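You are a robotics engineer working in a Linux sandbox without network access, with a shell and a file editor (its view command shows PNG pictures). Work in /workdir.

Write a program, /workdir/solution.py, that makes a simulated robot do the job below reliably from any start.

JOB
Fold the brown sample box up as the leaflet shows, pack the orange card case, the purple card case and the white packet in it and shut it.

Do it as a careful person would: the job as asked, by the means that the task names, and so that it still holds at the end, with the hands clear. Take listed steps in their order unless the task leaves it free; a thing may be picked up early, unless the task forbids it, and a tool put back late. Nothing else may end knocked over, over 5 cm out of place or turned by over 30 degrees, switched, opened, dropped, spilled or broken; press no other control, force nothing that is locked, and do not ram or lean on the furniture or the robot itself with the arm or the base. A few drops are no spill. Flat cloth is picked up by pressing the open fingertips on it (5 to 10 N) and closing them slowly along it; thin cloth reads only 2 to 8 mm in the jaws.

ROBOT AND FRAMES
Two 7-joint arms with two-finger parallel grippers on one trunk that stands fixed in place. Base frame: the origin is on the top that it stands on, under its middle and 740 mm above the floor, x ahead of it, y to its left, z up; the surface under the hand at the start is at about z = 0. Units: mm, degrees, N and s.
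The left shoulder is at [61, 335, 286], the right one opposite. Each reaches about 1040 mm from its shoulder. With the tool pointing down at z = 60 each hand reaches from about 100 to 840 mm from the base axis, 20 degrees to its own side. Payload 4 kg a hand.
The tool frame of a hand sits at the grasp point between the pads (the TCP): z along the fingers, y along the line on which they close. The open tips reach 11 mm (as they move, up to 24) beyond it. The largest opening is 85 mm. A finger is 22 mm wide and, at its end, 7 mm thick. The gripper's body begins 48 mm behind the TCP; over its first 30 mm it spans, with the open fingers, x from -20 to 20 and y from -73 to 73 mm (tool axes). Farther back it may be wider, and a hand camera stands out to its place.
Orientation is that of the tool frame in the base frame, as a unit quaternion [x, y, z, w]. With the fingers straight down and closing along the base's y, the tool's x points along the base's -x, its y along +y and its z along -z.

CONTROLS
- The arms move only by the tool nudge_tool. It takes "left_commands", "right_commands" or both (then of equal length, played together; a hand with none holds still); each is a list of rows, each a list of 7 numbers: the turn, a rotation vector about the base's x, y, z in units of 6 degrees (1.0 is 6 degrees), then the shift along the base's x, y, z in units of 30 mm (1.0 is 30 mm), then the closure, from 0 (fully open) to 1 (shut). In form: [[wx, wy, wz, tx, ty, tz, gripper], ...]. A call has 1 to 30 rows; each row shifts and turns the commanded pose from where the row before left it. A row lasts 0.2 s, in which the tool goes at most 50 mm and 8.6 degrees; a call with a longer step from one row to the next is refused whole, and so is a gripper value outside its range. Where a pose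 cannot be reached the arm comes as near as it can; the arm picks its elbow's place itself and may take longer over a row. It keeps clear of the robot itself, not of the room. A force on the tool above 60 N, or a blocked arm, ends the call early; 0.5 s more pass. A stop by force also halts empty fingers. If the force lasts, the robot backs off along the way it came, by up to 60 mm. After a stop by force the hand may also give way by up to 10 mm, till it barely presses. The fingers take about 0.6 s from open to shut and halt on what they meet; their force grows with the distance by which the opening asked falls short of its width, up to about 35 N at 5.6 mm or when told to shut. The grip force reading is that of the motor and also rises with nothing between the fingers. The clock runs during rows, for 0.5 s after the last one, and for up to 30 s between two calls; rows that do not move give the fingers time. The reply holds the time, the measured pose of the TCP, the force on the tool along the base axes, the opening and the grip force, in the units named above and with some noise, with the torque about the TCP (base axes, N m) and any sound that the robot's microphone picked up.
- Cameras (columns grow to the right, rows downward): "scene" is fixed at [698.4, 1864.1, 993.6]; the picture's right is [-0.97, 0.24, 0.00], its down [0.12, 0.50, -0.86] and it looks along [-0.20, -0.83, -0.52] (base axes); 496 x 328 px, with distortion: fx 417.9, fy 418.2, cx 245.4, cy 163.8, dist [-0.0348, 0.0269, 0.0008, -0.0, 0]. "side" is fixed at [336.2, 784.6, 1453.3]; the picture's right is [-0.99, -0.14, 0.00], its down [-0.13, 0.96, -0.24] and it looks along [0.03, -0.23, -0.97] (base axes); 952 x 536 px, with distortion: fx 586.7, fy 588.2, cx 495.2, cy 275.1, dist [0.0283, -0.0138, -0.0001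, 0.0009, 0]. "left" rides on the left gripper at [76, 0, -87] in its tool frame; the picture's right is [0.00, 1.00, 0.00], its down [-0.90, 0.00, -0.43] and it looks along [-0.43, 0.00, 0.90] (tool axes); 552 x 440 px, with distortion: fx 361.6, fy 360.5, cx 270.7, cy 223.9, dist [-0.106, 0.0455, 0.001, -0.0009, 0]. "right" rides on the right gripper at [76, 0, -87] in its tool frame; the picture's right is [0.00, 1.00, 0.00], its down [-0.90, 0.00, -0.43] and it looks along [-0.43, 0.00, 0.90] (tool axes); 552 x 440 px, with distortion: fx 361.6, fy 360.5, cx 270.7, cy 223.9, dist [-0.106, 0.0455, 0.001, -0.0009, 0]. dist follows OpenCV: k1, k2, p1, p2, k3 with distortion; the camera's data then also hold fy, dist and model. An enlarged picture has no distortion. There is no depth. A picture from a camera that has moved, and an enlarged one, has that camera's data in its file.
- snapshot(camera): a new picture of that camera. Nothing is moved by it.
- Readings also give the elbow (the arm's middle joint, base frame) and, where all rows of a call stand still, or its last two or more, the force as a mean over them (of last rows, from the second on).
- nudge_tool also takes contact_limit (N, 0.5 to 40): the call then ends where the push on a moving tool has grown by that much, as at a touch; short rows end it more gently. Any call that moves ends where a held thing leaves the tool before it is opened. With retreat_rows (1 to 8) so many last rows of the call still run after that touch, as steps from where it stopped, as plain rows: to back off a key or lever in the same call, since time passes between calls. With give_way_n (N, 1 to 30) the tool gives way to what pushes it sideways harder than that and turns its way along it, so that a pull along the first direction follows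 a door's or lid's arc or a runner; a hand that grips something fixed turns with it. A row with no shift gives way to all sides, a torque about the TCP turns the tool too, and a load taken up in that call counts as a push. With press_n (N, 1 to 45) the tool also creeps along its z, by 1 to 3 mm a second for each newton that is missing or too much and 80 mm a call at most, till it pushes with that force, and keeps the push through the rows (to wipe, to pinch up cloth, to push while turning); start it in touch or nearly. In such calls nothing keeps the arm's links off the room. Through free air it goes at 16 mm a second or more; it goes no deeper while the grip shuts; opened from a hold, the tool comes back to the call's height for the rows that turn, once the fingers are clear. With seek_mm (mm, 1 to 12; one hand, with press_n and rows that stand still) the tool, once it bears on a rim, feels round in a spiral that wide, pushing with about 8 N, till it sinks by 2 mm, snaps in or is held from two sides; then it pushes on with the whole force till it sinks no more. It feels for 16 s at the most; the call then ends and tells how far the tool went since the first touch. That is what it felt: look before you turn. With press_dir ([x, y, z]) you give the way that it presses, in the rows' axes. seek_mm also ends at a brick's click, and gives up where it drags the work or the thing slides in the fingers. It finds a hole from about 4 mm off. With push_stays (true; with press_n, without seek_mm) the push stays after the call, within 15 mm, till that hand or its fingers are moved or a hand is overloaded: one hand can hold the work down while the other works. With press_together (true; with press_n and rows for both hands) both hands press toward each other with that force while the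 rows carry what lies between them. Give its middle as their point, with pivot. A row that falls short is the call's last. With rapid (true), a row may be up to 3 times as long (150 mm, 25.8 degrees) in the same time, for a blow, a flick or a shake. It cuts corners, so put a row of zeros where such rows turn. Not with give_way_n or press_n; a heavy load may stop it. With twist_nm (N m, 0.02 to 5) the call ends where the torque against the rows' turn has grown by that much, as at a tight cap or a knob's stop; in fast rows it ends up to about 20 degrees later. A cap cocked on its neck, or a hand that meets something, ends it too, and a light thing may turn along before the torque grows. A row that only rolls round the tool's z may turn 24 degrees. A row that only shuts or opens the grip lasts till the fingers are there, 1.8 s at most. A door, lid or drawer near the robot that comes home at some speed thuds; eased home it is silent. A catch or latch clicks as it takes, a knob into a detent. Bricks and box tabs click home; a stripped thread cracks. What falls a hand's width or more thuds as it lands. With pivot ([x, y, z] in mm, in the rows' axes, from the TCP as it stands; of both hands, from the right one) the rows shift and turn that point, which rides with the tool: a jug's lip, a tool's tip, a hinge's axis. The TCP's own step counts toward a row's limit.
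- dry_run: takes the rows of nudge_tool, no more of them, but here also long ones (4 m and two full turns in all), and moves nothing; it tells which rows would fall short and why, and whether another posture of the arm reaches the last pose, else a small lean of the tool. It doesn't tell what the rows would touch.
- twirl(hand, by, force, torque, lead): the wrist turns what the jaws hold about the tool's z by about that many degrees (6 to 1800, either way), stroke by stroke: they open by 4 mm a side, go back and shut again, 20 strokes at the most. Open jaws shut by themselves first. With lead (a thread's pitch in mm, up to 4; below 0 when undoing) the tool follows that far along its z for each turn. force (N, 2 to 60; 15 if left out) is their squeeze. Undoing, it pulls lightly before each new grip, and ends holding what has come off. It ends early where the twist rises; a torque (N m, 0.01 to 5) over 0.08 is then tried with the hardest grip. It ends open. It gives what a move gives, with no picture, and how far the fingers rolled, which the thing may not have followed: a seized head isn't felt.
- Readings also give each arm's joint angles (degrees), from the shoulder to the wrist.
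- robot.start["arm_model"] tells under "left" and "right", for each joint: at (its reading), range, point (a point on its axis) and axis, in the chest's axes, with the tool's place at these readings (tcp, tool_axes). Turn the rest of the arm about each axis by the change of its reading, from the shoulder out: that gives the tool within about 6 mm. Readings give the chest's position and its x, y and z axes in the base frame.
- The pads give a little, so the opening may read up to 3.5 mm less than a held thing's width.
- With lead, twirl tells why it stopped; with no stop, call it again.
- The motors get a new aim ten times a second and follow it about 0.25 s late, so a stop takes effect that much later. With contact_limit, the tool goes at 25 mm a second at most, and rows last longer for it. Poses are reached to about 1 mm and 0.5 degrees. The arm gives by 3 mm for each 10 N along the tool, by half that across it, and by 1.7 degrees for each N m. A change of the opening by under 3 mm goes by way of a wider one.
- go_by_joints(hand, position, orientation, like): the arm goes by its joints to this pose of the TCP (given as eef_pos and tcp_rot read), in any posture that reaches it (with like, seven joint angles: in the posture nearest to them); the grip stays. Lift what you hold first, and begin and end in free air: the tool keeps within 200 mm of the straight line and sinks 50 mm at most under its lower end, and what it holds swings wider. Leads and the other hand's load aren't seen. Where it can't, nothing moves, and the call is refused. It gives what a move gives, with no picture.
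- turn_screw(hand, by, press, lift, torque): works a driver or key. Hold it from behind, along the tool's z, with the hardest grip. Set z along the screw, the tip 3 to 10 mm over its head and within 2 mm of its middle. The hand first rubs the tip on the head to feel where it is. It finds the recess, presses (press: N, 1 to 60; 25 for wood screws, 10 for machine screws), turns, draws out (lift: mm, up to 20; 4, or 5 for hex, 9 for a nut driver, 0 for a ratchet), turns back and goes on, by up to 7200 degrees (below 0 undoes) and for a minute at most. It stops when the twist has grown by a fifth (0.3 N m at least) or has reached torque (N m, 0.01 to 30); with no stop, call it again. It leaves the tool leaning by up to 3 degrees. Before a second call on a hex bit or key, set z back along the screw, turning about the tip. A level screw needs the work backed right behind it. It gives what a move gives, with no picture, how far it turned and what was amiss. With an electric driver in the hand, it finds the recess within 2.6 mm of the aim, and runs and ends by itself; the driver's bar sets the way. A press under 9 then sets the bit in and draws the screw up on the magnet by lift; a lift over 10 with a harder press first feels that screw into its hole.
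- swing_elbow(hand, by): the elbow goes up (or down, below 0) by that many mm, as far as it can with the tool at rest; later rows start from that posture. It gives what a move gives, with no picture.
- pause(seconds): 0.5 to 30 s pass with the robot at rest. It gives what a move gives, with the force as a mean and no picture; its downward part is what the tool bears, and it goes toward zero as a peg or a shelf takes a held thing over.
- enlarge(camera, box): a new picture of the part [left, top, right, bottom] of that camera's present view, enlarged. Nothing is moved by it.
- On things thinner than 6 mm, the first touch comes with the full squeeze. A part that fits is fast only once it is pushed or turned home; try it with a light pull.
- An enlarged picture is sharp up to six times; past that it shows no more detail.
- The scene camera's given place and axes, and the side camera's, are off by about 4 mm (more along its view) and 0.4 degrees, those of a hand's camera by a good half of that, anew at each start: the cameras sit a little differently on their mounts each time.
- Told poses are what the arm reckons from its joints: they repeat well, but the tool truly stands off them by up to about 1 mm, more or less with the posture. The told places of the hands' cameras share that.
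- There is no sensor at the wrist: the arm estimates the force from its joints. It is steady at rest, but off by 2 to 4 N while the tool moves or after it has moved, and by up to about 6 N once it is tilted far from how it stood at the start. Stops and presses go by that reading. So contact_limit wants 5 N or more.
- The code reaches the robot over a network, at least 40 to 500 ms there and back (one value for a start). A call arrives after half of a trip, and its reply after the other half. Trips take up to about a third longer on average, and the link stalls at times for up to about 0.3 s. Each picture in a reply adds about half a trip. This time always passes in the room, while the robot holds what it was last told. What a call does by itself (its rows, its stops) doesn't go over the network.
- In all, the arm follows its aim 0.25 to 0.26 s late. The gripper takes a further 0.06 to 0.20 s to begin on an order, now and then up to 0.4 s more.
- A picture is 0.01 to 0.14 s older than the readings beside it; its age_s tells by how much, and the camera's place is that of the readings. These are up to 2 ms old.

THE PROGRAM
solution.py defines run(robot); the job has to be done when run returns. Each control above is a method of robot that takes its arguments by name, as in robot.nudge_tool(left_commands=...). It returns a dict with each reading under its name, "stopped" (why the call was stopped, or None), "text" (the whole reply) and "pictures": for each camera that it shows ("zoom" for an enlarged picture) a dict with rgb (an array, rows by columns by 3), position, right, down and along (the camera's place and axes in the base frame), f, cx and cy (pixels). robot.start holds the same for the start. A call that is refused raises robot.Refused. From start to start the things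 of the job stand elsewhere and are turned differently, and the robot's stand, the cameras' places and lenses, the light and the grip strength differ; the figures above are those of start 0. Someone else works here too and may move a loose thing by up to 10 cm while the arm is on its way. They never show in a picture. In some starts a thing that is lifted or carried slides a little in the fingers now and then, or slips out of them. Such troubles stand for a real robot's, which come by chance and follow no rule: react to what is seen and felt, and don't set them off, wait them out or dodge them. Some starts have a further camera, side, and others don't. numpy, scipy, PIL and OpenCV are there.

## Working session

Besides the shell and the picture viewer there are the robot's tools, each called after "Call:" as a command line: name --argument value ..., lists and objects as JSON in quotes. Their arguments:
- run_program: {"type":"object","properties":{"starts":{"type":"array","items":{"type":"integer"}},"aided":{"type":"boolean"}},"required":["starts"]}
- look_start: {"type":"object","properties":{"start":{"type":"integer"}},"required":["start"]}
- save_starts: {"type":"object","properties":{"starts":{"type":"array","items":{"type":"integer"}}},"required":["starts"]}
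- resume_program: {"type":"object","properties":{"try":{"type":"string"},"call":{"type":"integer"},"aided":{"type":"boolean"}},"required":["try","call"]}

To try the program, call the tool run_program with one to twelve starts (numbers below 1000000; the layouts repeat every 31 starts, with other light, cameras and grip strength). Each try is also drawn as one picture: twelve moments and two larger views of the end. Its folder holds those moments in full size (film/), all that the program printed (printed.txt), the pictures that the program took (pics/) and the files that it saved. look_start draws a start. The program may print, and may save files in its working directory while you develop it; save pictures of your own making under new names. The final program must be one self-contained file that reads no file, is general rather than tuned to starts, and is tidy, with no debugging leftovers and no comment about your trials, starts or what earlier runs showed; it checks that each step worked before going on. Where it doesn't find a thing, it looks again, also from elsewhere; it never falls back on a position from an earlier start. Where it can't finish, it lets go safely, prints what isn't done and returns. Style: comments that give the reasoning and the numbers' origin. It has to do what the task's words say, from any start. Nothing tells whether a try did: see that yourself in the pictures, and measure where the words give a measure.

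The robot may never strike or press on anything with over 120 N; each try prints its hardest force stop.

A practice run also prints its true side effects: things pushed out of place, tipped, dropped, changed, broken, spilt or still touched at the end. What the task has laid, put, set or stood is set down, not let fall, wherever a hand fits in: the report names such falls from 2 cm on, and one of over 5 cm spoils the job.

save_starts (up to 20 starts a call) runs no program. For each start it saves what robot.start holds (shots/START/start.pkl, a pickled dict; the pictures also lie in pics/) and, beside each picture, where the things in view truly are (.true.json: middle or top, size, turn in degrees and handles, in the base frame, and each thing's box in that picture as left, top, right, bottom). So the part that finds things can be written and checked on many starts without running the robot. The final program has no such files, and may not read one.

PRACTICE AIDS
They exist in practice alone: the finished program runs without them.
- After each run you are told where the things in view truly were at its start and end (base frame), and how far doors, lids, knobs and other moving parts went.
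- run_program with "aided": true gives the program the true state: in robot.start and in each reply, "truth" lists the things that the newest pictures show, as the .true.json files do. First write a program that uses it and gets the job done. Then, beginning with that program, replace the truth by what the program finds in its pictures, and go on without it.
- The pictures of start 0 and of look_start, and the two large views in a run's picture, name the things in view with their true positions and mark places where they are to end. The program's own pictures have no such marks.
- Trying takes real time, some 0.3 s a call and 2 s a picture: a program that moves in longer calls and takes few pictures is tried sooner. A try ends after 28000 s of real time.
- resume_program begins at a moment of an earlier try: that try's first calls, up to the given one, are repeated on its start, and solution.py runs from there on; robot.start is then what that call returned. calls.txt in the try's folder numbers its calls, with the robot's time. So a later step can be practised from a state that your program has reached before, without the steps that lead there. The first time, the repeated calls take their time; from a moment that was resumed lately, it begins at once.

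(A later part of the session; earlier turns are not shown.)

```bash
cd /workdir; cat src/g_work.py
```

```text
# ---------------------------------------------------------------- doing the folds

TRIES = 4                        # at any one step


def carried_along(item, before, after):
    """An item that lies in the box, once the box has moved."""
    return item.at(*after.point(before.local(item.origin))[:2], item.yaw + after.yaw - before.yaw)


def gripped(name, pose, grip):
    """Where an item is that a hand in this pose holds with this grip."""
    axes = pose.axes @ grip.axes.T
    x, y, z = pose.tcp - axes @ grip.tcp
    return Item(name, x, y, bearing(axes[:, 0]), z)


class Job:
    def __init__(self, robot):
        self.hands = Hands(robot)
        self.eyes = Eyes(self.hands)
        self.room = Room()
        self.box = Box(0, 0, 0)
        self.items = {name: Item(name, 0, 0, 0) for name in SIZES}
        self.itinerary, self.step = None, 0
        self.held = None         # (hand, pose of touch) while a hand pins the box
        self.load = []           # the corners of what a hand carries

    def standing(self, folds=()):
        """The box with these folds, as the hold makes it stand."""
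        box = self.box.folded(dict(folds))
        return box.pinned(box.local(self.held[1].tip)[1]) if self.held else box

    def cloud(self, without=None):
        """The card and the items as balls."""
        return np.vstack([as_balls(self.standing().cloud())] + [item.balls() for item in self.others(without)])

    def survey(self):
        """Finds the room and the things in the first pictures, or else from elsewhere."""
        views = [self.eyes.view(camera, picture) for camera, picture in self.eyes.whole.items()]
        missing = self.see(views, [ROOM, BOX, *SIZES], anywhere=True)
        self.limber()
        self.look_around(missing, [{}], HANDS)
        self.look()

    def look(self, *outcomes, carried=None):
        """Brings the box and the items up to date. `outcomes` are the folds that a stroke may have left.
        `carried` is a hand and the item in it. Returns the views."""
        outcomes = outcomes or [{}]
        busy = [pair[0] for pair in (self.held, carried) if pair]
        self.load = [carried[1].corners(4)] if carried else []
        views = self.eyes.take(self.cloud()[:, :3])
        missing = self.see(views, [BOX, *self.items], outcomes)
        if missing:
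            missing = self.see(self.eyes.take(), missing, outcomes, anywhere=True)
        self.look_around(missing, outcomes, [hand for hand in HANDS if hand not in busy])
        return views

    def see(self, views, names, outcomes=({},), anywhere=False):
        """Finds what is named in the views; returns the names of what is not found."""
        missing = []
        if ROOM in names:
            self.room, sure = find_room([view for view in views if view.camera not in HANDS])
            missing += [ROOM] * (not sure)
        views = [view.without(self.room.screens + self.load) for view in views]
        if BOX in names:
            box = self.eyes.find_box(views, [self.standing(folds) for folds in outcomes], outcomes[0], self.items.values(), anywhere and self.room)
            if box:
                self.shift_box(box.folded({"floor": 0.0}))
            missing += [BOX] * (not box)
        for name in filter(SIZES.get, names):
            item = self.eyes.find_item(views, self.items[name], self.box, anywhere and self.room)
            if item:
                self.items[name] = Item(name, *item.origin[:2], item.yaw, CARD * self.box.bears(item.origin))
            missing += [name] * (not item)
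        return missing

    def shift_box(self, box):
        """What is packed goes with the box."""
        for item in list(self.items.values()):
            if packed(item, self.box):
                self.items[item.name] = carried_along(item, self.box, box)
        self.box = box

    def look_around(self, missing, outcomes, hands):
        """Takes these hands' cameras high over the table till nothing is missing, which also
        clears the view of the fixed cameras. The hands then go back to where they were."""
        were = {}
        for inward, hand in itertools.product((-25, 20, -70, -115), hands):
            if not missing:
                break
            way = self.way_to(hand, Pose(*(part[0] for part in from_polar(hand, (380, SIDES[hand] * inward, 360, 0, 0, 0))), FULL_GAP))
            if way:
                were.setdefault(hand, self.hands.aim[hand])
                self.hands.traverse(hand, way, self.room)
                missing = self.see(self.eyes.take(), missing, outcomes, anywhere=True)
        if missing:
            raise Trouble("not found: " + ", ".join(missing))
        for hand, pose in were.items():
            self.travel(hand, pose)

    def limber(self):
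        """Shuts the jaws and rolls each wrist toward the middle of its range, on the spot."""
        for hand in HANDS:
            now = to_polar(hand, self.hands.aim[hand])
            rolled = np.array([*now[:3], np.clip(now[3], -60, 60), *now[4:]])
            self.hands.follow(hand, [Pose(*pose) for pose in zip(*from_polar(hand, np.linspace(now, rolled, 16)))])

    def way_to(self, hand, goal, then=(), other=None, load=None):
        """A route to the goal, or None. The other arm must also be clear of the poses that follow `then`."""
        other = self.hands.shape(OTHER[hand]) if other is None else other
        if gaps(shape_of(hand, [goal, *then])[0], other).min() < LEAST_APART:
            return None
        return route(hand, self.hands.aim[hand], goal, self.room, self.cloud(), other, load)

    def travel(self, hand, goal, then=(), load=None):
        """Takes a hand to the goal, after the other one has made way if need be."""
        stop = None
        for _ in range(TRIES):
            way = None if stop else self.way_to(hand, goal, then, load=load)
            if way is None and self.make_way(OTHER[hand], hand, goal, then, load):
                way = self.way_to(hand, goal, then, load=load)
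            if way is None:
                # This hand may itself be what keeps the other one from leaving.
                if load is None and self.make_way(hand, OTHER[hand], self.hands.aim[OTHER[hand]], (), None):
                    continue
                break
            stop = self.hands.traverse(hand, way, self.room)
            if not stop or load is not None and "left the tool" in stop:
                return
            self.hands.call("swing_elbow", hand=hand, by=250)
        raise Trouble(f"no clear way for the {hand} hand")

    def make_way(self, hand, mover, goal, then, load):
        """Takes this hand to the nearest place from which the other one can get to its goal. Returns whether it could."""
        if self.held and self.held[0] == hand:
            self.let_go()
        now = to_polar(hand, self.hands.aim[hand])
        places = np.array([(radius, SIDES[hand] * inward, height, roll, 0, 0) for radius in (260, 330, 430, 530) for inward in range(-120, 76, 15)
                           for height in (150, 280, 400) for roll in (-60, 0, 60)], float)
        tcp, axes = from_polar(hand, places)
        balls, slack = arm_shape(hand, tcp, axes)
        wanted = np.vstack([self.hands.shape(mover), *shape_of(mover, [goal, *then])[0]])
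        apart = gaps(balls, wanted)
        free = np.min([slack, self.room.gaps(balls), apart + 15, gaps(balls[:, :GRIPPER], self.cloud())], axis=0) > 25
        cost = polar_rows(now, places) - np.minimum(apart, 200) / 30 - np.minimum(apart, 65) / 4
        nearest = sorted(np.flatnonzero(free), key=lambda i: cost[i])
        for i in nearest[:8] + nearest[8::len(nearest) // 12 + 1]:
            if self.way_to(mover, goal, then, balls[i], load):
                way = self.way_to(hand, Pose(tcp[i], axes[i], self.hands.aim[hand].gap))
                if way and not self.hands.traverse(hand, way, self.room):
                    return True
        return False

    def above(self, touch):
        """Where a hand waits before it pins the box. A lid that stands off the table comes down on an arc."""
        if self.box.local(touch.tip)[1] > HALF_Y and self.box.folds["back wall"] > 6:
            return touch.shifted(self.box.axes @ (0, -12, HOVER + 10))
        return touch.lifted_to(HOVER)

    def holds(self, hand, touch):
        """Whether this hand pins the box about there already."""
        return bool(self.held and self.held[0] == hand and np.linalg.norm(self.held[1].tcp - touch.tcp) < 8
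                    and np.linalg.norm(turn_vector(self.held[1].axes @ touch.axes.T)) < 12)

    def pin(self, hand, touch, push):
        """Presses the box to the table with the shut fingers, and sets the force right by its reading."""
        hands = self.hands
        if self.holds(hand, touch):
            touch = self.held[1]
            stop = hands.go(hand, touch.pushing(push), 5)
        else:
            self.held = hand, touch
            stop = hands.follow(hand, linked([(hands.aim[hand], 0), (self.above(touch), 25), (touch.shifted(6 * Z), 25),
                                              (touch.pushing(push * Z / 2), 6), (touch.pushing(push), 6)])[1:])
        excess = hands.force(hand) + push
        if not stop and np.linalg.norm(excess) > 6:
            stop = hands.go(hand, touch.pushing(push + np.clip(0.8 * excess, -12, 12)), 5)
        if stop:
            self.let_go()

    def let_go(self):
        if self.held:
            hand, touch = self.held
            self.held = None
            self.hands.follow(hand, linked([(self.hands.aim[hand], 0), (touch.shifted(4 * Z), 6), (self.above(touch), 25)])[1:])

    def prepare(self, stroke):
        """Gets both hands ready for a stroke: one pins the box, the other
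        waits at the start of its path. The box is looked at just before it is pinned, since it may
        have been moved meanwhile, and again once it is fast."""
        for _ in range(2 * TRIES):
            self.settle(stroke)
            planned, plan = self.box, stroke.share(self.box, self.room, self.held)
            if plan.worker is None:
                raise Trouble(f"no room to fold the {stroke.name}")
            holder, touch = OTHER[plan.worker], plan.hold.placed(planned)
            keys = [pose.placed(planned) for pose in key_poses(plan.legs[0])]
            hands = shape_of(plan.worker, keys + [touch])[0][:, :GRIPPER]
            blocking = [item for item in self.loose() if gaps(hands, item.balls()).min() < 12 or in_the_way(item, [planned], 6)]
            if blocking:
                if not self.clear_away(blocking[0].name, [planned]):
                    raise Trouble(f"the {blocking[0].name} could not be set aside")
                continue
            if not self.holds(holder, touch):
                self.let_go()
                self.travel(holder, self.above(touch), [touch])
            self.travel(plan.worker, keys[0])
            if not self.held:
                if np.linalg.norm(self.hands.aim[holder].tcp - self.above(touch).tcp) > 5:
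                    self.travel(holder, self.above(touch), [touch])
                self.look()
                if moved(planned, self.box) > 15:
                    continue
                touch = plan.hold.placed(self.box)
            self.pin(holder, touch, self.box.axes @ stroke.push)
            self.look()
            if self.held and moved(planned, self.box) < 25:
                return plan
        raise Trouble(f"the box would not stay put for the {stroke.name}")

    def perform(self, stroke, higher=0.0):
        """Does a stroke; returns why it was cut short, or None."""
        plan = self.prepare(stroke)
        box = Frame(*self.box.origin[:2], self.box.yaw, higher)
        for hand, leg in zip(itertools.cycle((plan.worker, OTHER[plan.worker])), plan.legs):
            if hand != plan.worker:
                self.held = None
            stop = self.hands.follow(hand, [pose.placed(box) for pose in leg])
            if stop:
                self.back_off(hand)
                return stop
        return None

    def back_off(self, hand):
        """After a stop: the hand goes up along its fingers, and the hold, which a stop ends, is given up."""
        pose = self.hands.aim[hand]
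        free = pose.shifted(-15 * pose.axes[:, 2]).opened(pose.gap)
        self.hands.follow(hand, linked([(pose, 0), (free, 5), (free.shifted(25 * Z).lifted_to(HOVER + 25), 15)])[1:])
        if self.held:
            self.hands.resume(self.held[0])
            self.let_go()

    def fold_up(self):
        """The leaflet's steps up to the open box. The side with more room goes first."""
        side, _ = first_move(self.box, self.room, [step(self.box.folds) for step in STEPS[:2]])
        steps = [STEPS[side], STEPS[1 - side], *STEPS[2:]]
        giver = min(HANDS, key=lambda hand: sum(np.linalg.norm(item.origin - SHOULDER[hand]) ** 2 for item in self.items.values()))
        self.itinerary = Itinerary(self.room, steps, giver)
        for self.step in range(self.step, len(steps)):
            # The card is 3 mm thick and the hand's height is known to 1 mm, so further tries vary it.
            # Folds are seen to a few degrees only, so each asks a little less than the one before.
            for tries, higher in enumerate((0.0, -1.0, 1.0, 0.0, 3.0)):
                stroke = steps[self.step](self.box.folds)
                self.perform(stroke, higher)
                if 0 < stroke.clicks <= self.hands.clicks:       # tabs that are home tell more than a picture
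                    self.box = self.box.folded(stroke.leaves)
                    self.look()
                else:
                    self.look(stroke.leaves, {name: stroke.folds[name] for name in stroke.leaves})
                if stroke.done(self.box.folds, self.hands.clicks, 1.5 * tries):
                    break
            else:
                raise Trouble(f"the {stroke.name} would not fold")
        self.step = len(steps)

    def loose(self):
        """The items that are not in the box."""
        return [item for item in self.items.values() if not packed(item, self.box)]

    def approach(self, plan):
        """Takes the open hand over the item; returns False where this carry has no way."""
        if not plan.has_way(self.hands.aim[plan.hand], self.room, self.cloud(plan.item.name)):
            return False
        try:
            self.travel(plan.hand, plan.wide(plan.item).lifted_to(HOVER), [plan.grip.placed(item) for item in (plan.item, plan.target)])
        except Trouble:
            return False
        return True

    def carry(self, carries):
        """One try at the first of these carries that has a way. Returns it, or None if none has."""
        self.let_go()
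        plan = next(filter(self.approach, itertools.islice(carries, 12)), None)
        if plan is None:
            return None
        hands, hand, grip, name, box = self.hands, plan.hand, plan.grip, plan.item.name, self.box
        self.look()
        if moved(plan.item, self.items[name], 50) > 20:
            return plan
        item = self.items[name]
        wide = plan.wide(item)
        stop = hands.follow(hand, linked([(hands.aim[hand], 0), (wide.lifted_to(35), 25), (wide, 9), (wide, 9)])[1:])
        stop = stop or hands.follow(hand, [wide.opened(0)] * 4)
        try:
            if not stop and abs(hands.measured(hand).gap - grip.gap) < 6:
                self.bring(plan, self.items.pop(name), box)
        finally:
            free = hands.aim[hand].opened(min(FULL_GAP, grip.gap + (9 if plan.boxed else 16)))
            hands.follow(hand, [free] * 3)
            hands.go(hand, free.lifted_to(HOVER + 20), 20)
        self.look()
        return plan

    def bring(self, plan, item, box):
        """Takes the gripped item to its target, which goes with the box if it lies in it. Whatever
        happens on the way, the item is lowered till it stands."""
        hands, hand, grip, target = self.hands, plan.hand, plan.grip, plan.target
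        try:
            hands.go(hand, plan.over(item), 10)
            if self.gripping(hand, grip):
                self.travel(hand, plan.over(target), [grip.placed(target)], plan.load())
            if self.gripping(hand, grip):
                # The item may have slid in the fingers; the grip is taken as it is seen to be.
                pose = hands.measured(hand)
                seen = gripped(item.name, pose, grip)
                seen = self.eyes.check_item(self.look(carried=(hand, seen)), seen)
                grip = Pose(seen.local(pose.tcp), seen.axes.T @ pose.axes, grip.gap)
                target = carried_along(target, box, self.box) if plan.boxed else target
                give = grip.placed(target).opened(0)
                hands.follow(hand, linked([(hands.aim[hand], 0), (give.lifted_to(hands.aim[hand].tip[2]), 20),
                                           (give.shifted(8 * Z), 12), (give, 3)])[1:])
        finally:
            below = hands.measured(hand)
            if self.gripping(hand, grip) and below.tcp[2] > grip.tcp[2] + CARD + 5:
                hands.go(hand, hands.aim[hand].shifted((grip.tcp[2] - below.tcp[2]) * Z), 5, contact_limit=8)
            left = gripped(item.name, below, grip)
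            self.items[item.name] = target.at(*left.origin[:2], left.yaw)

    def gripping(self, hand, grip):
        return abs(self.hands.measured(hand).gap - grip.gap) < 8

    def others(self, name):
        return [item for item in self.items.values() if item.name != name]

    def clear_away(self, name, boxes, later=(), suits=None):
        """Sets an item down clear of the box in all these places. Returns whether it could."""
        for _ in range(2 * TRIES):
            plan = self.carry(filter(suits, parking_carries(self.items[name], self.room, boxes, later, self.others(name))))
            if plan is None:
                break
            if np.linalg.norm(self.items[name].origin - plan.target.origin) < 25:
                return True
        return False

    def pack(self):
        """Where no hand reaches both an item and the box, the item is passed on by way of the table."""
        def carries(item):
            return packing_carries(item, self.box, self.others(item.name), self.room)

        packing = Packing(self.box.folds, self.itinerary.agenda[-1].giver)
        for _ in range(4 * TRIES):
            if not self.loose():
                self.items = {}          # they go with the box now
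                return
            self.settle(packing)
            item = min(self.loose(), key=lambda item: list(SIZES).index(item.name))
            if not (self.carry(carries(item)) or self.clear_away(
                    item.name, [self.box], suits=lambda plan: any(onward.score > ENOUGH for onward in carries(plan.target)))):
                break
        raise Trouble(f"the {item.name} could not be packed")

    def shut(self):
        for _ in range(TRIES):
            self.perform(closing_duet(self.box.folds))
            self.box = self.box.folded({"left back ear": 89, "right back ear": 89})
            views = [view.without(self.room.screens) for view in self.look(SHUT, *AJAR)]
            # Flap and wings cannot be seen in the shut box; outside, they would stick out and keep the lid up.
            if overhang(self.box.folded(SHUT), views) < 6:
                self.box = self.box.folded(SHUT)
                return
        raise Trouble("the lid would not stay shut")

    def settle(self, stroke):
        """Slides the box to a better place, if the stroke lacks room here. Items make way for it,
        if possible for all its later moves too; where one cannot, the box goes elsewhere."""
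        fixed = []
        for _ in range(2 * TRIES):
            if not wall_grips(self.box):
                slides = [slide for slide in first_move(self.box, self.room, [stroke], fixed)[1:] if slide]
            elif stroke.share(self.box, self.room, least=ENOUGH, enough=ENOUGH).score > ENOUGH and well_placed(self.box, self.room, -10):
                return
            else:
                self.itinerary.agenda[self.step] = stroke        # as the folds really stand
                slides = self.itinerary.slides(self.box, self.step, fixed)
            if not slides or moved(self.box, slides[0].target) < 3:
                return
            blocking = [item for item in self.loose() if slides[0].sweeps(item)]
            if blocking and not self.clear_away(blocking[0].name, slides[0].places, sum((slide.places for slide in slides[1:]), [])):
                fixed.append(blocking[0])
            if not blocking:
                self.slide(slides[0])

    def slide(self, slide):
        planned, target, hand, grip = self.box, slide.target, slide.hand, slide.grip
        self.let_go()
        pinching = bool(wall_grips(planned))

        def ready(box):
            """The jaws open round the side, which may lean outward; or the fingertips just over the floor."""
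            pose = grip.placed(box)
            return pose.opened(56).shifted(8 * np.sign(grip.tcp[0]) * box.axes[:, 0]) if pinching else pose.shifted(5 * Z)

        self.travel(hand, ready(planned).lifted_to(HOVER), [grip.placed(place) for place in slide.places])
        self.look()
        if moved(planned, self.box) > 20 or any(in_the_way(item, slide.places, 0) for item in self.loose()):
            return
        count = math.ceil(max(np.linalg.norm(target.origin - planned.origin) / 14, abs(wrap(target.yaw - planned.yaw)) / 3))
        start = self.box
        way = [grip.placed(place) for place in sliding(start, target if pinching else target.at(*target.origin[:2], start.yaw), slide.bow, count)]
        if not pinching:
            way = [b.pushing(12 * (0.42 * unit(b.tcp - a.tcp) - Z)) for a, b in zip(way[:1] + way, way)]
        hands = self.hands
        stop = hands.follow(hand, linked([(hands.aim[hand], 0), (ready(start), 20), (way[0], 2)])[1:] + [way[0]] * 2)
        stop = stop or hands.follow(hand, way + way[-1:])
        turned = hands.aim[hand].axes @ grip.axes.T
        self.shift_box(start.at(*(hands.aim[hand].tcp - turned @ grip.tcp)[:2], bearing(turned[:, 0])))
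        hands.go(hand, ready(self.box), 2)
        hands.go(hand, ready(self.box).lifted_to(HOVER), 20)
        self.look()

    def withdraw(self):
        """Lets go of everything and lifts the hands clear."""
        self.let_go()
        for hand in HANDS:
            way = self.way_to(hand, self.hands.aim[hand].lifted_to(HOVER + 60))
            if way:
                self.hands.traverse(hand, way, self.room)


def run(robot):
    job = Job(robot)
    stages = {"finding the things": job.survey, "folding the box": job.fold_up, "packing it": job.pack, "shutting it": job.shut}
    try:
        for stage in list(stages):
            stages[stage]()
            del stages[stage]
        print("The box is folded, packed and shut.")
    except (Trouble, robot.Refused) as trouble:
        print(f"Not done: {', '.join(stages)}. Reason: {trouble}")
    finally:
        job.withdraw()
```

```bash
cd /workdir; cat src/f_strokes.py
```

```text
# ---------------------------------------------------------------- the folding strokes (box frame)

def facing_pose(point, facing, axes, push=NO_PUSH):
    """The shut fingers, touching this point with the rim that looks along `facing`."""
    facing = unit(facing - axes[:, 2] * (axes[:, 2] @ facing))
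    return Pose.of_tip(point - tip_extent(axes, facing) * facing, axes, push=push)


def linked(corners):
    """A path through (pose, mm per row) pairs."""
    way = [corners[0][0]]
    for pose, step in corners[1:]:
        way += between(way[-1], pose, step)
    return way


def lifting_way(hinge, away, length, torque, push, rest, axes, handed):
    """Raises a panel that lies flat. No finger gets under it, so one corner of the fingertips
    pushes on the cut edge and lifts it a few mm by friction while the tool rolls. That leaves the
    other corner below the edge; a small twist hands the edge over to that corner's flank, from
    which it cannot slip off. `torque` (N mm) is what the crease takes, `handed` is 1 or -1."""
    width = 2 * tip_extent(axes, np.cross(Z, away))
    overlap = 5.5
    roll, twist = np.degrees(np.arcsin(overlap / width)), np.degrees(np.arcsin(1.8 / width))
    handover = np.degrees(np.arcsin((overlap + 0.045 * length) / length))

    def at(angle, force, rolled, twisted, below):
        radial, square = cos(angle) * away + sin(angle) * Z, cos(angle) * Z - sin(angle) * away
        tool = turn(handed * rolled * roll * away) @ turn(handed * twisted * twist * Z) @ axes
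        corner = hinge + length * radial + CARD / 2 * (Z - square) + (tip_extent(tool, Z) - below) * Z
        bending = torque / length * np.interp(angle, (0, 15, 22, 45), (0, 1, 1, 0.65))
        return facing_pose(corner, -away, tool, bending * square - force * radial)

    if length * sin(rest) > 12:
        # The edge stands high enough for the flank to meet it at once.
        touch = at(min(rest, 90), 0, 0, 0, 9)
        beside = touch.shifted((12 + length / 15) * away)
        way = linked([(beside.lifted_to(max(HOVER, beside.tip[2] + 30)), 0), (beside, 25), (touch, 8)])
        return way + [at(angle, push * np.interp(angle, (18, 60), (1, 0)), 0, 0, 9) for angle in np.arange(90, rest, -6)[::-1]]

    # The fingers bear lightly on the table till the push has built up, or they would ride over the edge.
    # So they would with more than about 13 N on the corner; the full push comes after the handover.
    gentle = 10.5
    pushing = at(0, gentle, 0, 1, 0)
    beside = pushing.shifted(7 * away)
    way = linked([(beside.lifted_to(HOVER), 0), (beside.lifted_to(12), 32), (beside.pushing(-3 * Z), 5), (pushing.pushing(-2 * away - 3 * Z), 3),
                  (pushing.pushing(pushing.push - 3 * Z), 3), (pushing, 2)])
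    way += [at(handover * t, gentle, t, 1, overlap * t) for t in (0.25, 0.5, 0.75, 1)]
    way += [at(handover, gentle, 1, twisted, overlap) for twisted in (1, 0.3, -0.3, -1)] + [at(handover, push, 1, -1, overlap)]
    for angle in np.linspace(handover, 90, 13 + int(length / 20))[1:]:
        fading = np.interp(angle, (25, 65), (1, 0))
        way.append(at(angle, push * np.interp(angle, (18, 60), (1, 0)), fading, -fading, np.interp(angle, (42, 90), (overlap, overlap + 1.5))))
    return way


def overfolding_way(hinge, away, radius, end, force, axes, presses):
    """Presses a standing panel on inward to `end` degrees and lets it come back, so many times."""
    def at(angle, push):
        outward = sin(angle) * away - cos(angle) * Z
        face = hinge + CARD / 2 * (Z + outward) + radius * (cos(angle) * away + sin(angle) * Z)
        return facing_pose(face, -away, axes, -push * outward)

    way = [at(angle, force) for angle in np.linspace(98, end, round((end - 90) / 8))]
    way = (way + [way[-1]] * 2 + [at(angle, 0) for angle in np.arange(end - 20, 60, -20)] + [at(84, 0)]) * presses
    return way[:-1] + between(way[-2], way[-2].shifted(6 * away).lifted_to(HOVER), 30)


def square_tools(away):
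    """Upright tools that meet an edge with a flat face of the fingers, for either way of rolling."""
    return [(downward(bearing(away) + quarter), handed) for quarter in (0, 90, 180, 270) for handed in (1, -1)]


def flap_ways(hinge, away, length, torque, push, rest, end, force, presses=1):
    return [lifting_way(hinge, away, length, torque, push, rest, axes, handed)
            + overfolding_way(hinge, away, length - 7, end, force, axes, presses)
            for axes, handed in square_tools(away)]


def braced(press, away):
    """The holding hand's push. The table grips with 0.42 of it; leaning on the box with a quarter
    of it, against the other hand's push to come, makes that 0.67."""
    return press * (0.25 * away - Z)


def side_stroke(side, folds):
    """A crease springs back to about 0.63 * (furthest angle - 20 degrees), and a little less far with
    each press. The ears, bent back by the floor, stop a side near 150 degrees; three presses leave
    it nearly upright, as the roll needs it. Past upright an ear would catch in a slot,
    so from there the side is pushed back from within."""
    s, name = SIDES[side], side + " side"
    hinge, rest = np.array([s * HALF_X, 0, 0]), folds[name]
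    if rest > 90:
        away, ways = -s * X, flap_ways(hinge, -s * X, WALL, 100, 5, 180 - rest, 98, 2)
    else:
        away, ways = s * X, flap_ways(hinge, s * X, WALL, 220, 12, rest, 165, 8, 3 if rest < 70 else 1)
    holds = [(s * x, y, CARD) for x in (-55, -20, 15) for y in (-25, 0, 25)]
    return Stroke(name, folds, ways, holds, braced(28, away), [{name: 90}, {name: 137}],
                  {name: 85, side + " front ear": -33, side + " back ear": -33}, {name: 80}, most=92)


def ear_stroke(side, end, folds):
    """The fingers sweep round the ear's crease, which leans with the side, to 160 degrees."""
    s, e = SIDES[side], {"front": -1, "back": 1}[end]
    name = f"{side} {end} ear"
    lean = folds[side + " side"]
    height = 16.0

    def way(axes):
        def at(angle):
            box = Box(0, 0, 0, {side + " side": lean, name: angle})
            low, top = box.on_panel(name, [(s * 125, e * (EAR_Y + 34)), (s * 164.7, e * (EAR_Y + 34))], 0)
            low = low + (top - low) * np.clip((height - low[2]) / (top[2] - low[2]), 0, 1)
            outward = unit(-box.placing(name)[0][:, 2] * (1, 1, 0))
            touched = max(low, top, key=lambda point: point @ outward)
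            return facing_pose(touched * (1, 1, 0) + height * Z, -outward, axes)

        first = min(folds[name], 30)
        beside = at(first).shifted(s * 14 * X)
        path = linked([(beside.lifted_to(HOVER), 0), (beside, 25), (beside, 8), (at(first), 8)])
        path += [at(angle) for angle in np.arange(160, first, -10)[::-1]] + [at(160)] * 2 + [at(angle) for angle in (135, 110, 85, 65)]
        return path + between(path[-1], path[-1].lifted_to(HOVER), 30)

    holds = [(s * x, -e * y, CARD) for x in (-70, -35, 0) for y in (-25, 0, 25)]
    holds += [(x, y, CARD) for x in (-60, 0, 60) for y in (95, 160)]
    return Stroke(name, folds, [way(downward(camera)) for camera in range(0, 360, 45)], holds, -28 * Z, [{name: 90}],
                  {name: 80, side + " side": lean - 8 * (end == "front")}, {name: 64})


def on_inner_wall(x, wall, top, inner, radius):
    """A point of the inner wall's outer face, `radius` from its crease, and the outward normal there."""
    box = Box(0, 0, 0, {"front wall": wall, "wall top": top, "inner wall": inner})
    return box.on_panel("inner wall", (x, FRONT_CREASE - TOP - radius), 0), -box.placing("inner wall")[0][:, 2]


def kinking_way(x, axes):
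    """Pushes the upright panel on. The sides stop the front wall near 98 degrees, so the wall
    top's crease yields. Going further would jam the panel on the ears; the hand leaves instead."""
    way = []
    for folds in ((83, 12, 11), (89, 12, 11), (95, 13, 12), (98, 19, 13), (98, 26, 14), (98, 34, 14), (98, 42, 14), (98, 50, 14)):
        face, outward = on_inner_wall(x, *folds, 35)
        way.append(facing_pose(face, Y, axes, -9 * outward))
    last = way[-1].shifted(0 * Z)
    return way + linked([(way[-1], 0), (last.shifted(14 * Z - 5 * Y), 8), (last.shifted(32 * Z - 35 * Y), 12), (last.shifted(55 * Z - 65 * Y), 20)])


def front_wall_stroke(folds):
    """Front wall, wall top and inner wall go up as one panel, by the edge between the tabs."""
    rest = folds["front wall"] + (folds["wall top"] + folds["inner wall"]) / 2
    ways = [lifting_way(np.array([x, -HALF_Y, 0]), -Y, WALL + TOP + INNER, 400, 13, rest, axes, handed) + kinking_way(x, axes)
            for x in (-25, 0, 25) for axes, handed in square_tools(-Y) if abs(axes[1, 1]) > 0.5]
    holds = [(x, y, CARD) for x in (-70, -35, 0, 35, 70) for y in (15, 35)]
    return Stroke("front wall", folds, ways, holds, braced(33, -Y), [{"front wall": 90}], {"front wall": 52, "wall top": 20}, {"front wall": 44, "wall top": 10})


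def rolling_way(wall, roll, camera):
    """The fingertips' end face carries the inner wall's edge over, with the front wall kept near
    70 degrees, till the panel lies level on the ears. Pressed down there, it tips over their top
    edge and draws the front wall up. It is pushed home against them, and a press on the wall top
    clicks the tabs into their slots."""
    def at(tip, push, lean):
        return Pose.of_tip(np.array(tip, float), downward(camera, lean * Y), push=push)

    def on_edge(wall, slope, push, lean):
        top = min(slope - wall - 10, 95)
        return at(on_inner_wall(0, wall, top, slope - wall - top, INNER + np.interp(slope, (120, 170), (0.5, 5.5)))[0], push, lean)

    first = wall + roll
    if first < 205:
        touch = on_edge(wall, first, NO_PUSH, np.interp(first, (110, 190), (-12, 15)))
        way = linked([(touch.shifted(25 * Z), 0), (touch.shifted(4 * Z), 12), (touch.pushing((0, 2, -11)), 4)])
        for slope in np.arange(178, first + 4, -8)[::-1]:
            way.append(on_edge(np.interp(slope, (min(first + 15, 149), 150, 178), (wall, 72, 70)), slope,
                               (0, np.interp(slope, (90, 150, 180), (5, 2, -2)), np.interp(slope, (90, 140), (-11, -8))),
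                               np.interp(slope, (110, 190), (-12, 15))))
    else:
        way = linked([(at((0, -32, HOVER), NO_PUSH, 15), 0), (at((0, -32, 52), NO_PUSH, 15), 12)])
    # Places of the fingertips (y, z), forces (y, z) and lean as the panel gives way.
    for y, z, outward, down, lean in ((-32, 47, 3, 10, 15), (-33, 42, 4, 16, 15), (-35, 36, 8, 19, 15), (-38, 29, 10, 12, 15),
                                      (-42, 20, 9, 4, 15), (-42, 5, 8, 5, 5)):
        way += between(way[-1], at((0, y, z), (0, -outward, -down), lean), 3.5)
    # The tabs scrape hard over the floor. So the panel is pushed at its very edge, and borne
    # upward till the tabs are over their slots.
    home = at((0, -54, 4.5), (0, -23, 5), 5)
    clear = at((0, -35, 16), NO_PUSH, 8)
    top = at((0, -67, WALL + CARD), NO_PUSH, 0)
    pressed = top.pushing(-28 * Z)
    return way + linked([(way[-1], 0), (home, 3.5), (home, 1), (home, 1), (home.pushing(-2 * Z), 4), (clear, 8),
                         (clear.lifted_to(66), 20), (top.shifted(18 * Z), 20), (top.shifted(2 * Z), 8), (pressed, 4), (pressed, 1),
                         (top.shifted(2 * Z), 7), (top.lifted_to(HOVER + 10), 20)])[1:]


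def roll_stroke(folds):
    """The hold lies in line with the outward push, so that the box cannot turn about it."""
    ways = [rolling_way(folds["front wall"], folds["wall top"] + folds["inner wall"], camera) for camera in (90, -90)]
    holds = [(0, y, CARD) for y in (55, 95, 140, 185)]
    return Stroke("inner wall", folds, ways, holds, (0, 12, -40), [{"front wall": 90}], SQUARED, {"front wall": 80}, clicks=2)


def back_wall_stroke(folds):
    """Lifting the long lid would bend the wrong crease. So the back wall is pinned instead and the
    tray tipped up by a side: that breaks the wall's crease and leaves the lid's end off the table."""
    def tipped(pose, angle):
        hinge = np.array([0, HALF_Y, CARD / 2])
        return Pose.of_tip(hinge + turn(-angle * X) @ (pose.tip - hinge), turn(-angle * X) @ pose.axes)

    ways = []
    for s, camera, lean in itertools.product((-1, 1), (90, -90), (-30, -15)):
        grip = Pose.of_tip(np.array([s * HALF_X, -5, 20.0]), downward(camera, lean * Y))
        wide = grip.opened(30)
        arc = [tipped(grip, angle) for angle in np.arange(0, 55, 6)]
        ways.append(linked([(wide.lifted_to(HOVER), 0), (wide, 20)]) + [grip] * 4 + arc + arc[::-1] + [wide] * 3
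                    + between(wide, wide.lifted_to(HOVER), 25))
    return Stroke("back wall", folds, ways, [(x, 102, CARD) for x in (-45, 0, 45)], -30 * Z, [{}],
                  {"back wall": 9, "lid": 5}, {"back wall": 5, "lid": 2})


def wing_stroke(side, folds):
    """Pressed nearly flat on the lid, a wing comes to rest upright, as it must to pass inside the side."""
    s, name = SIDES[side], side + " lid wing"
    ways = flap_ways(np.array([s * LID_X, 197, 0]), s * X, FLAP, 200, 13, folds[name], 177, 5)
    holds = [(s * x, y, CARD) for x in (-55, -20, 15) for y in (170, 195, 220)]
    return Stroke(name, folds, ways, holds, braced(32, s * X), [{name: 90}], {name: 89}, {name: 85})


def flap_stroke(folds):
    """The box has no catch: the flap's spring against the inner wall is what keeps the lid down.
    So it is bent no further than tucking it in takes, and comes to rest near 50 degrees."""
    ways = flap_ways(np.array([0, FLAP_CREASE, 0]), Y, FLAP, 330, 17, folds["lid flap"], 106, 8.25)
    holds = [(x, y, CARD) for x in (-15, 0, 15) for y in (132, 150)]
    return Stroke("lid flap", folds, ways, holds, braced(36, Y), [{"lid flap": 90}], {"lid flap": 51}, {"lid flap": 38})


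def behind_lid(wall, lid, radius, axes):
    """The fingers pushing the lid on: with their flank on its end, or on the flap if that is met
    first, while it leans back over them; then with their rim on its outer face."""
    box = Box(0, 0, 0, {"back wall": wall, "lid": lid})
    upright = bearing(-axes[1:, 2])
    end, spot = box.on_panel("lid", [(0, FLAP_CREASE + 1), (0, LID_CREASE + radius)], 0)
    flap = max(0.0, FLAP * sin(upright - 68 - (wall + lid) / 2)) * Y
    point = end + flap + min(LID - radius, end[2] - 8) * axes[:, 2] if wall + lid < upright else spot
    return facing_pose(point, -Y, axes, 300 / radius * box.placing("lid")[0][:, 2])


def lowered(folds):
    """The lid's angle at which the flap is taken in hand; it is lower already on a second try."""
    return np.clip(folds["lid"] + 16, 63, 70)


def raising_legs(folds, camera, lean):
    """One hand's part in shutting the box: it raises the back wall, brings the lid over, and then
    pins it beside its crease: lightly while the flap is bent against the lid's spring, then hard
    enough to take that spring away. Till the wall stands, the fingers keep to the lid's end. Sliding
    inward they would drag the wall down, and the lid would bend over and jam its wings on the ears."""
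    wall, lid, low, axes = folds["back wall"], folds["lid"], lowered(folds), downward(camera, lean * Y)
    far, near = LID - 15, 70
    touch = behind_lid(wall, lid, far, axes).pushing(NO_PUSH)
    beside = touch.shifted(28 * Y)          # beyond the flap, which overhangs the lid's end
    bent = np.clip(lid + 12, 14, low)
    rising = linked([(beside.lifted_to(max(HOVER, beside.tip[2]) + 25), 0), (beside, 25), (touch, 8)])
    rising += [behind_lid(angle, np.interp(angle, (wall, 90), (lid, bent)), far, axes) for angle in np.arange(90, wall, -5)[::-1]]
    rising += [behind_lid(90, angle, np.interp(angle, (38, 57), (far, 85)), axes) for angle in np.arange(57, bent, -4)[::-1]]
    rising += between(rising[-1], behind_lid(90, max(57, bent), near, axes), 8)
    over = behind_lid(90, low, near, axes)
    pin = facing_pose(Box(0, 0, 0, {"back wall": 90, "lid": low}).on_panel("lid", (0, LID_CREASE + 10), 0), -Y, downward(camera))
    pinning = linked([(over, 0), (over.shifted(8 * Z + 5 * Y), 5), (pin.shifted(14 * Z + 3 * Y), 14), (pin.shifted(3 * Z), 5), (pin.pushing(-8 * Z), 4)])
    leaving = linked([(pin, 0), (pin.shifted(6 * Z), 4), (pin.shifted(50 * Z + 70 * Y), 25)])
    return [rising, between(rising[-1], over, 4), pinning, between(pinning[-1], pin.pushing(-24 * Z), 4), leaving]


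def tucking_legs(folds, camera, lean):
    """The other hand's part: it pins the front wall's outer edge, leaning out from under the flap, and
    stays till the lid is so low that the box cannot shoot away. Then it tucks the flap in and presses the lid flush."""
    def on_flap(lid, flap, force):
        """Pushed on its face, a flap that is little bent slips away and the lid goes down instead.
        So the fingers' end first pushes on its edge, nearly in line with the lid."""
        box = Box(0, 0, 0, {"back wall": 90, "lid": lid, "lid flap": flap})
        slope = lid + flap - 90
        leaning = np.interp(slope, (48, 76), (lean, 15))
        axes, push = downward(camera, -leaning * Y), -force * box.placing("lid")[0][:, 1]
        edge, face = box.on_panel("lid flap", [(0, FLAP_CREASE + FLAP), (0, FLAP_CREASE + FLAP - TIP_X)], 0)
        return Pose.of_tip(edge, axes, push=push) if slope < leaning else facing_pose(face, Y, axes, push)

    tuck = 105                              # the flap's edge clears the inner wall from 97 degrees on, and it lags by 8
    hold = Pose.of_tip(np.array([0, -HALF_Y - 1, WALL + CARD]), downward(camera, -lean * Y))
    low, rest = lowered(folds), min(folds["lid flap"], 75)
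    waiting = on_flap(low - 6, rest, 0).shifted(16 * Z - 20 * Y)
    off = linked([(hold, 0), (hold.shifted(4 * Z), 5), (hold.shifted(6 * Z - 55 * Y), 15), (waiting, 25)])
    touching = linked([(waiting, 0), (on_flap(low, rest, 0).shifted(8 * Z - 8 * Y), 12), (on_flap(low + 0.5, rest + 4, 2), 4)])
    bending = [on_flap(np.interp(flap, (60, tuck), (low, max(low, 66))), flap, 5) for flap in np.arange(tuck, rest + 6, -7)[::-1]]
    tucks = [on_flap(lid, flap, 5) for lid, flap in ((70, tuck), (72, tuck), (74, tuck), (77, tuck - 2))]
    free = tucks[-1].shifted(-13 * Y)
    lid = pressing_pose(np.array([0, -47, WALL + CARD + 0.5]), free.axes)
    tucking = linked([(bending[-1], 0), *((pose, 4) for pose in tucks), (free, 3), (free.shifted(45 * Z), 15),
                      (lid.shifted(47 * Z), 15), (lid.shifted(32 * Z), 10), (lid.shifted(15 * Z), 4)])
    flush, top = (pressing_pose(np.array([0, y, WALL + CARD + 0.5]), downward(camera)) for y in (-47, -68))
    pressing = linked([(tucking[-1], 0), (flush, 3), (flush, 1), (flush.shifted(9 * Z), 5), (top.shifted(9 * Z), 12), (top.shifted(2 * Z), 5)])
    pressing += linked([(pressing[-1], 0), (top.pushing(-24 * Z), 4), (top.shifted(3 * Z), 6), (top.shifted(50 * Z), 20)])
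    return [[hold], off, touching, bending, tucking, pressing]


def closing_duet(folds):
    """Neither hand turns its knuckles toward the flap, which would catch in them."""
    cameras = (45, 90, 135, -45, -90, -135)
    return Duet("lid", folds, [raising_legs(folds, camera, lean) for lean in (18, 4) for camera in cameras],
                [tucking_legs(folds, camera, 42) for camera in cameras], (0, 7, -27), {"back wall": 90, "lid": 57})


# The leaflet's steps up to the packing.
STEPS = ([functools.partial(side_stroke, side) for side in SIDES]
         + [functools.partial(ear_stroke, side, "front") for side in SIDES] + [front_wall_stroke, roll_stroke]
         + [functools.partial(ear_stroke, side, "back") for side in SIDES] + [back_wall_stroke]
         + [functools.partial(wing_stroke, side) for side in SIDES] + [flap_stroke])
SHUT = {"back wall": 87, "lid": 93, "lid flap": 85}
# How else the shutting may end: the flap outside the front wall or on top of it, or the lid sprung open.
AJAR = [dict(zip(SHUT, angles)) for angles in ((86, 84, 25), (84, 73, 30), (88, 79, 88), (45, 50, 54), (12, 42, 54))]
```

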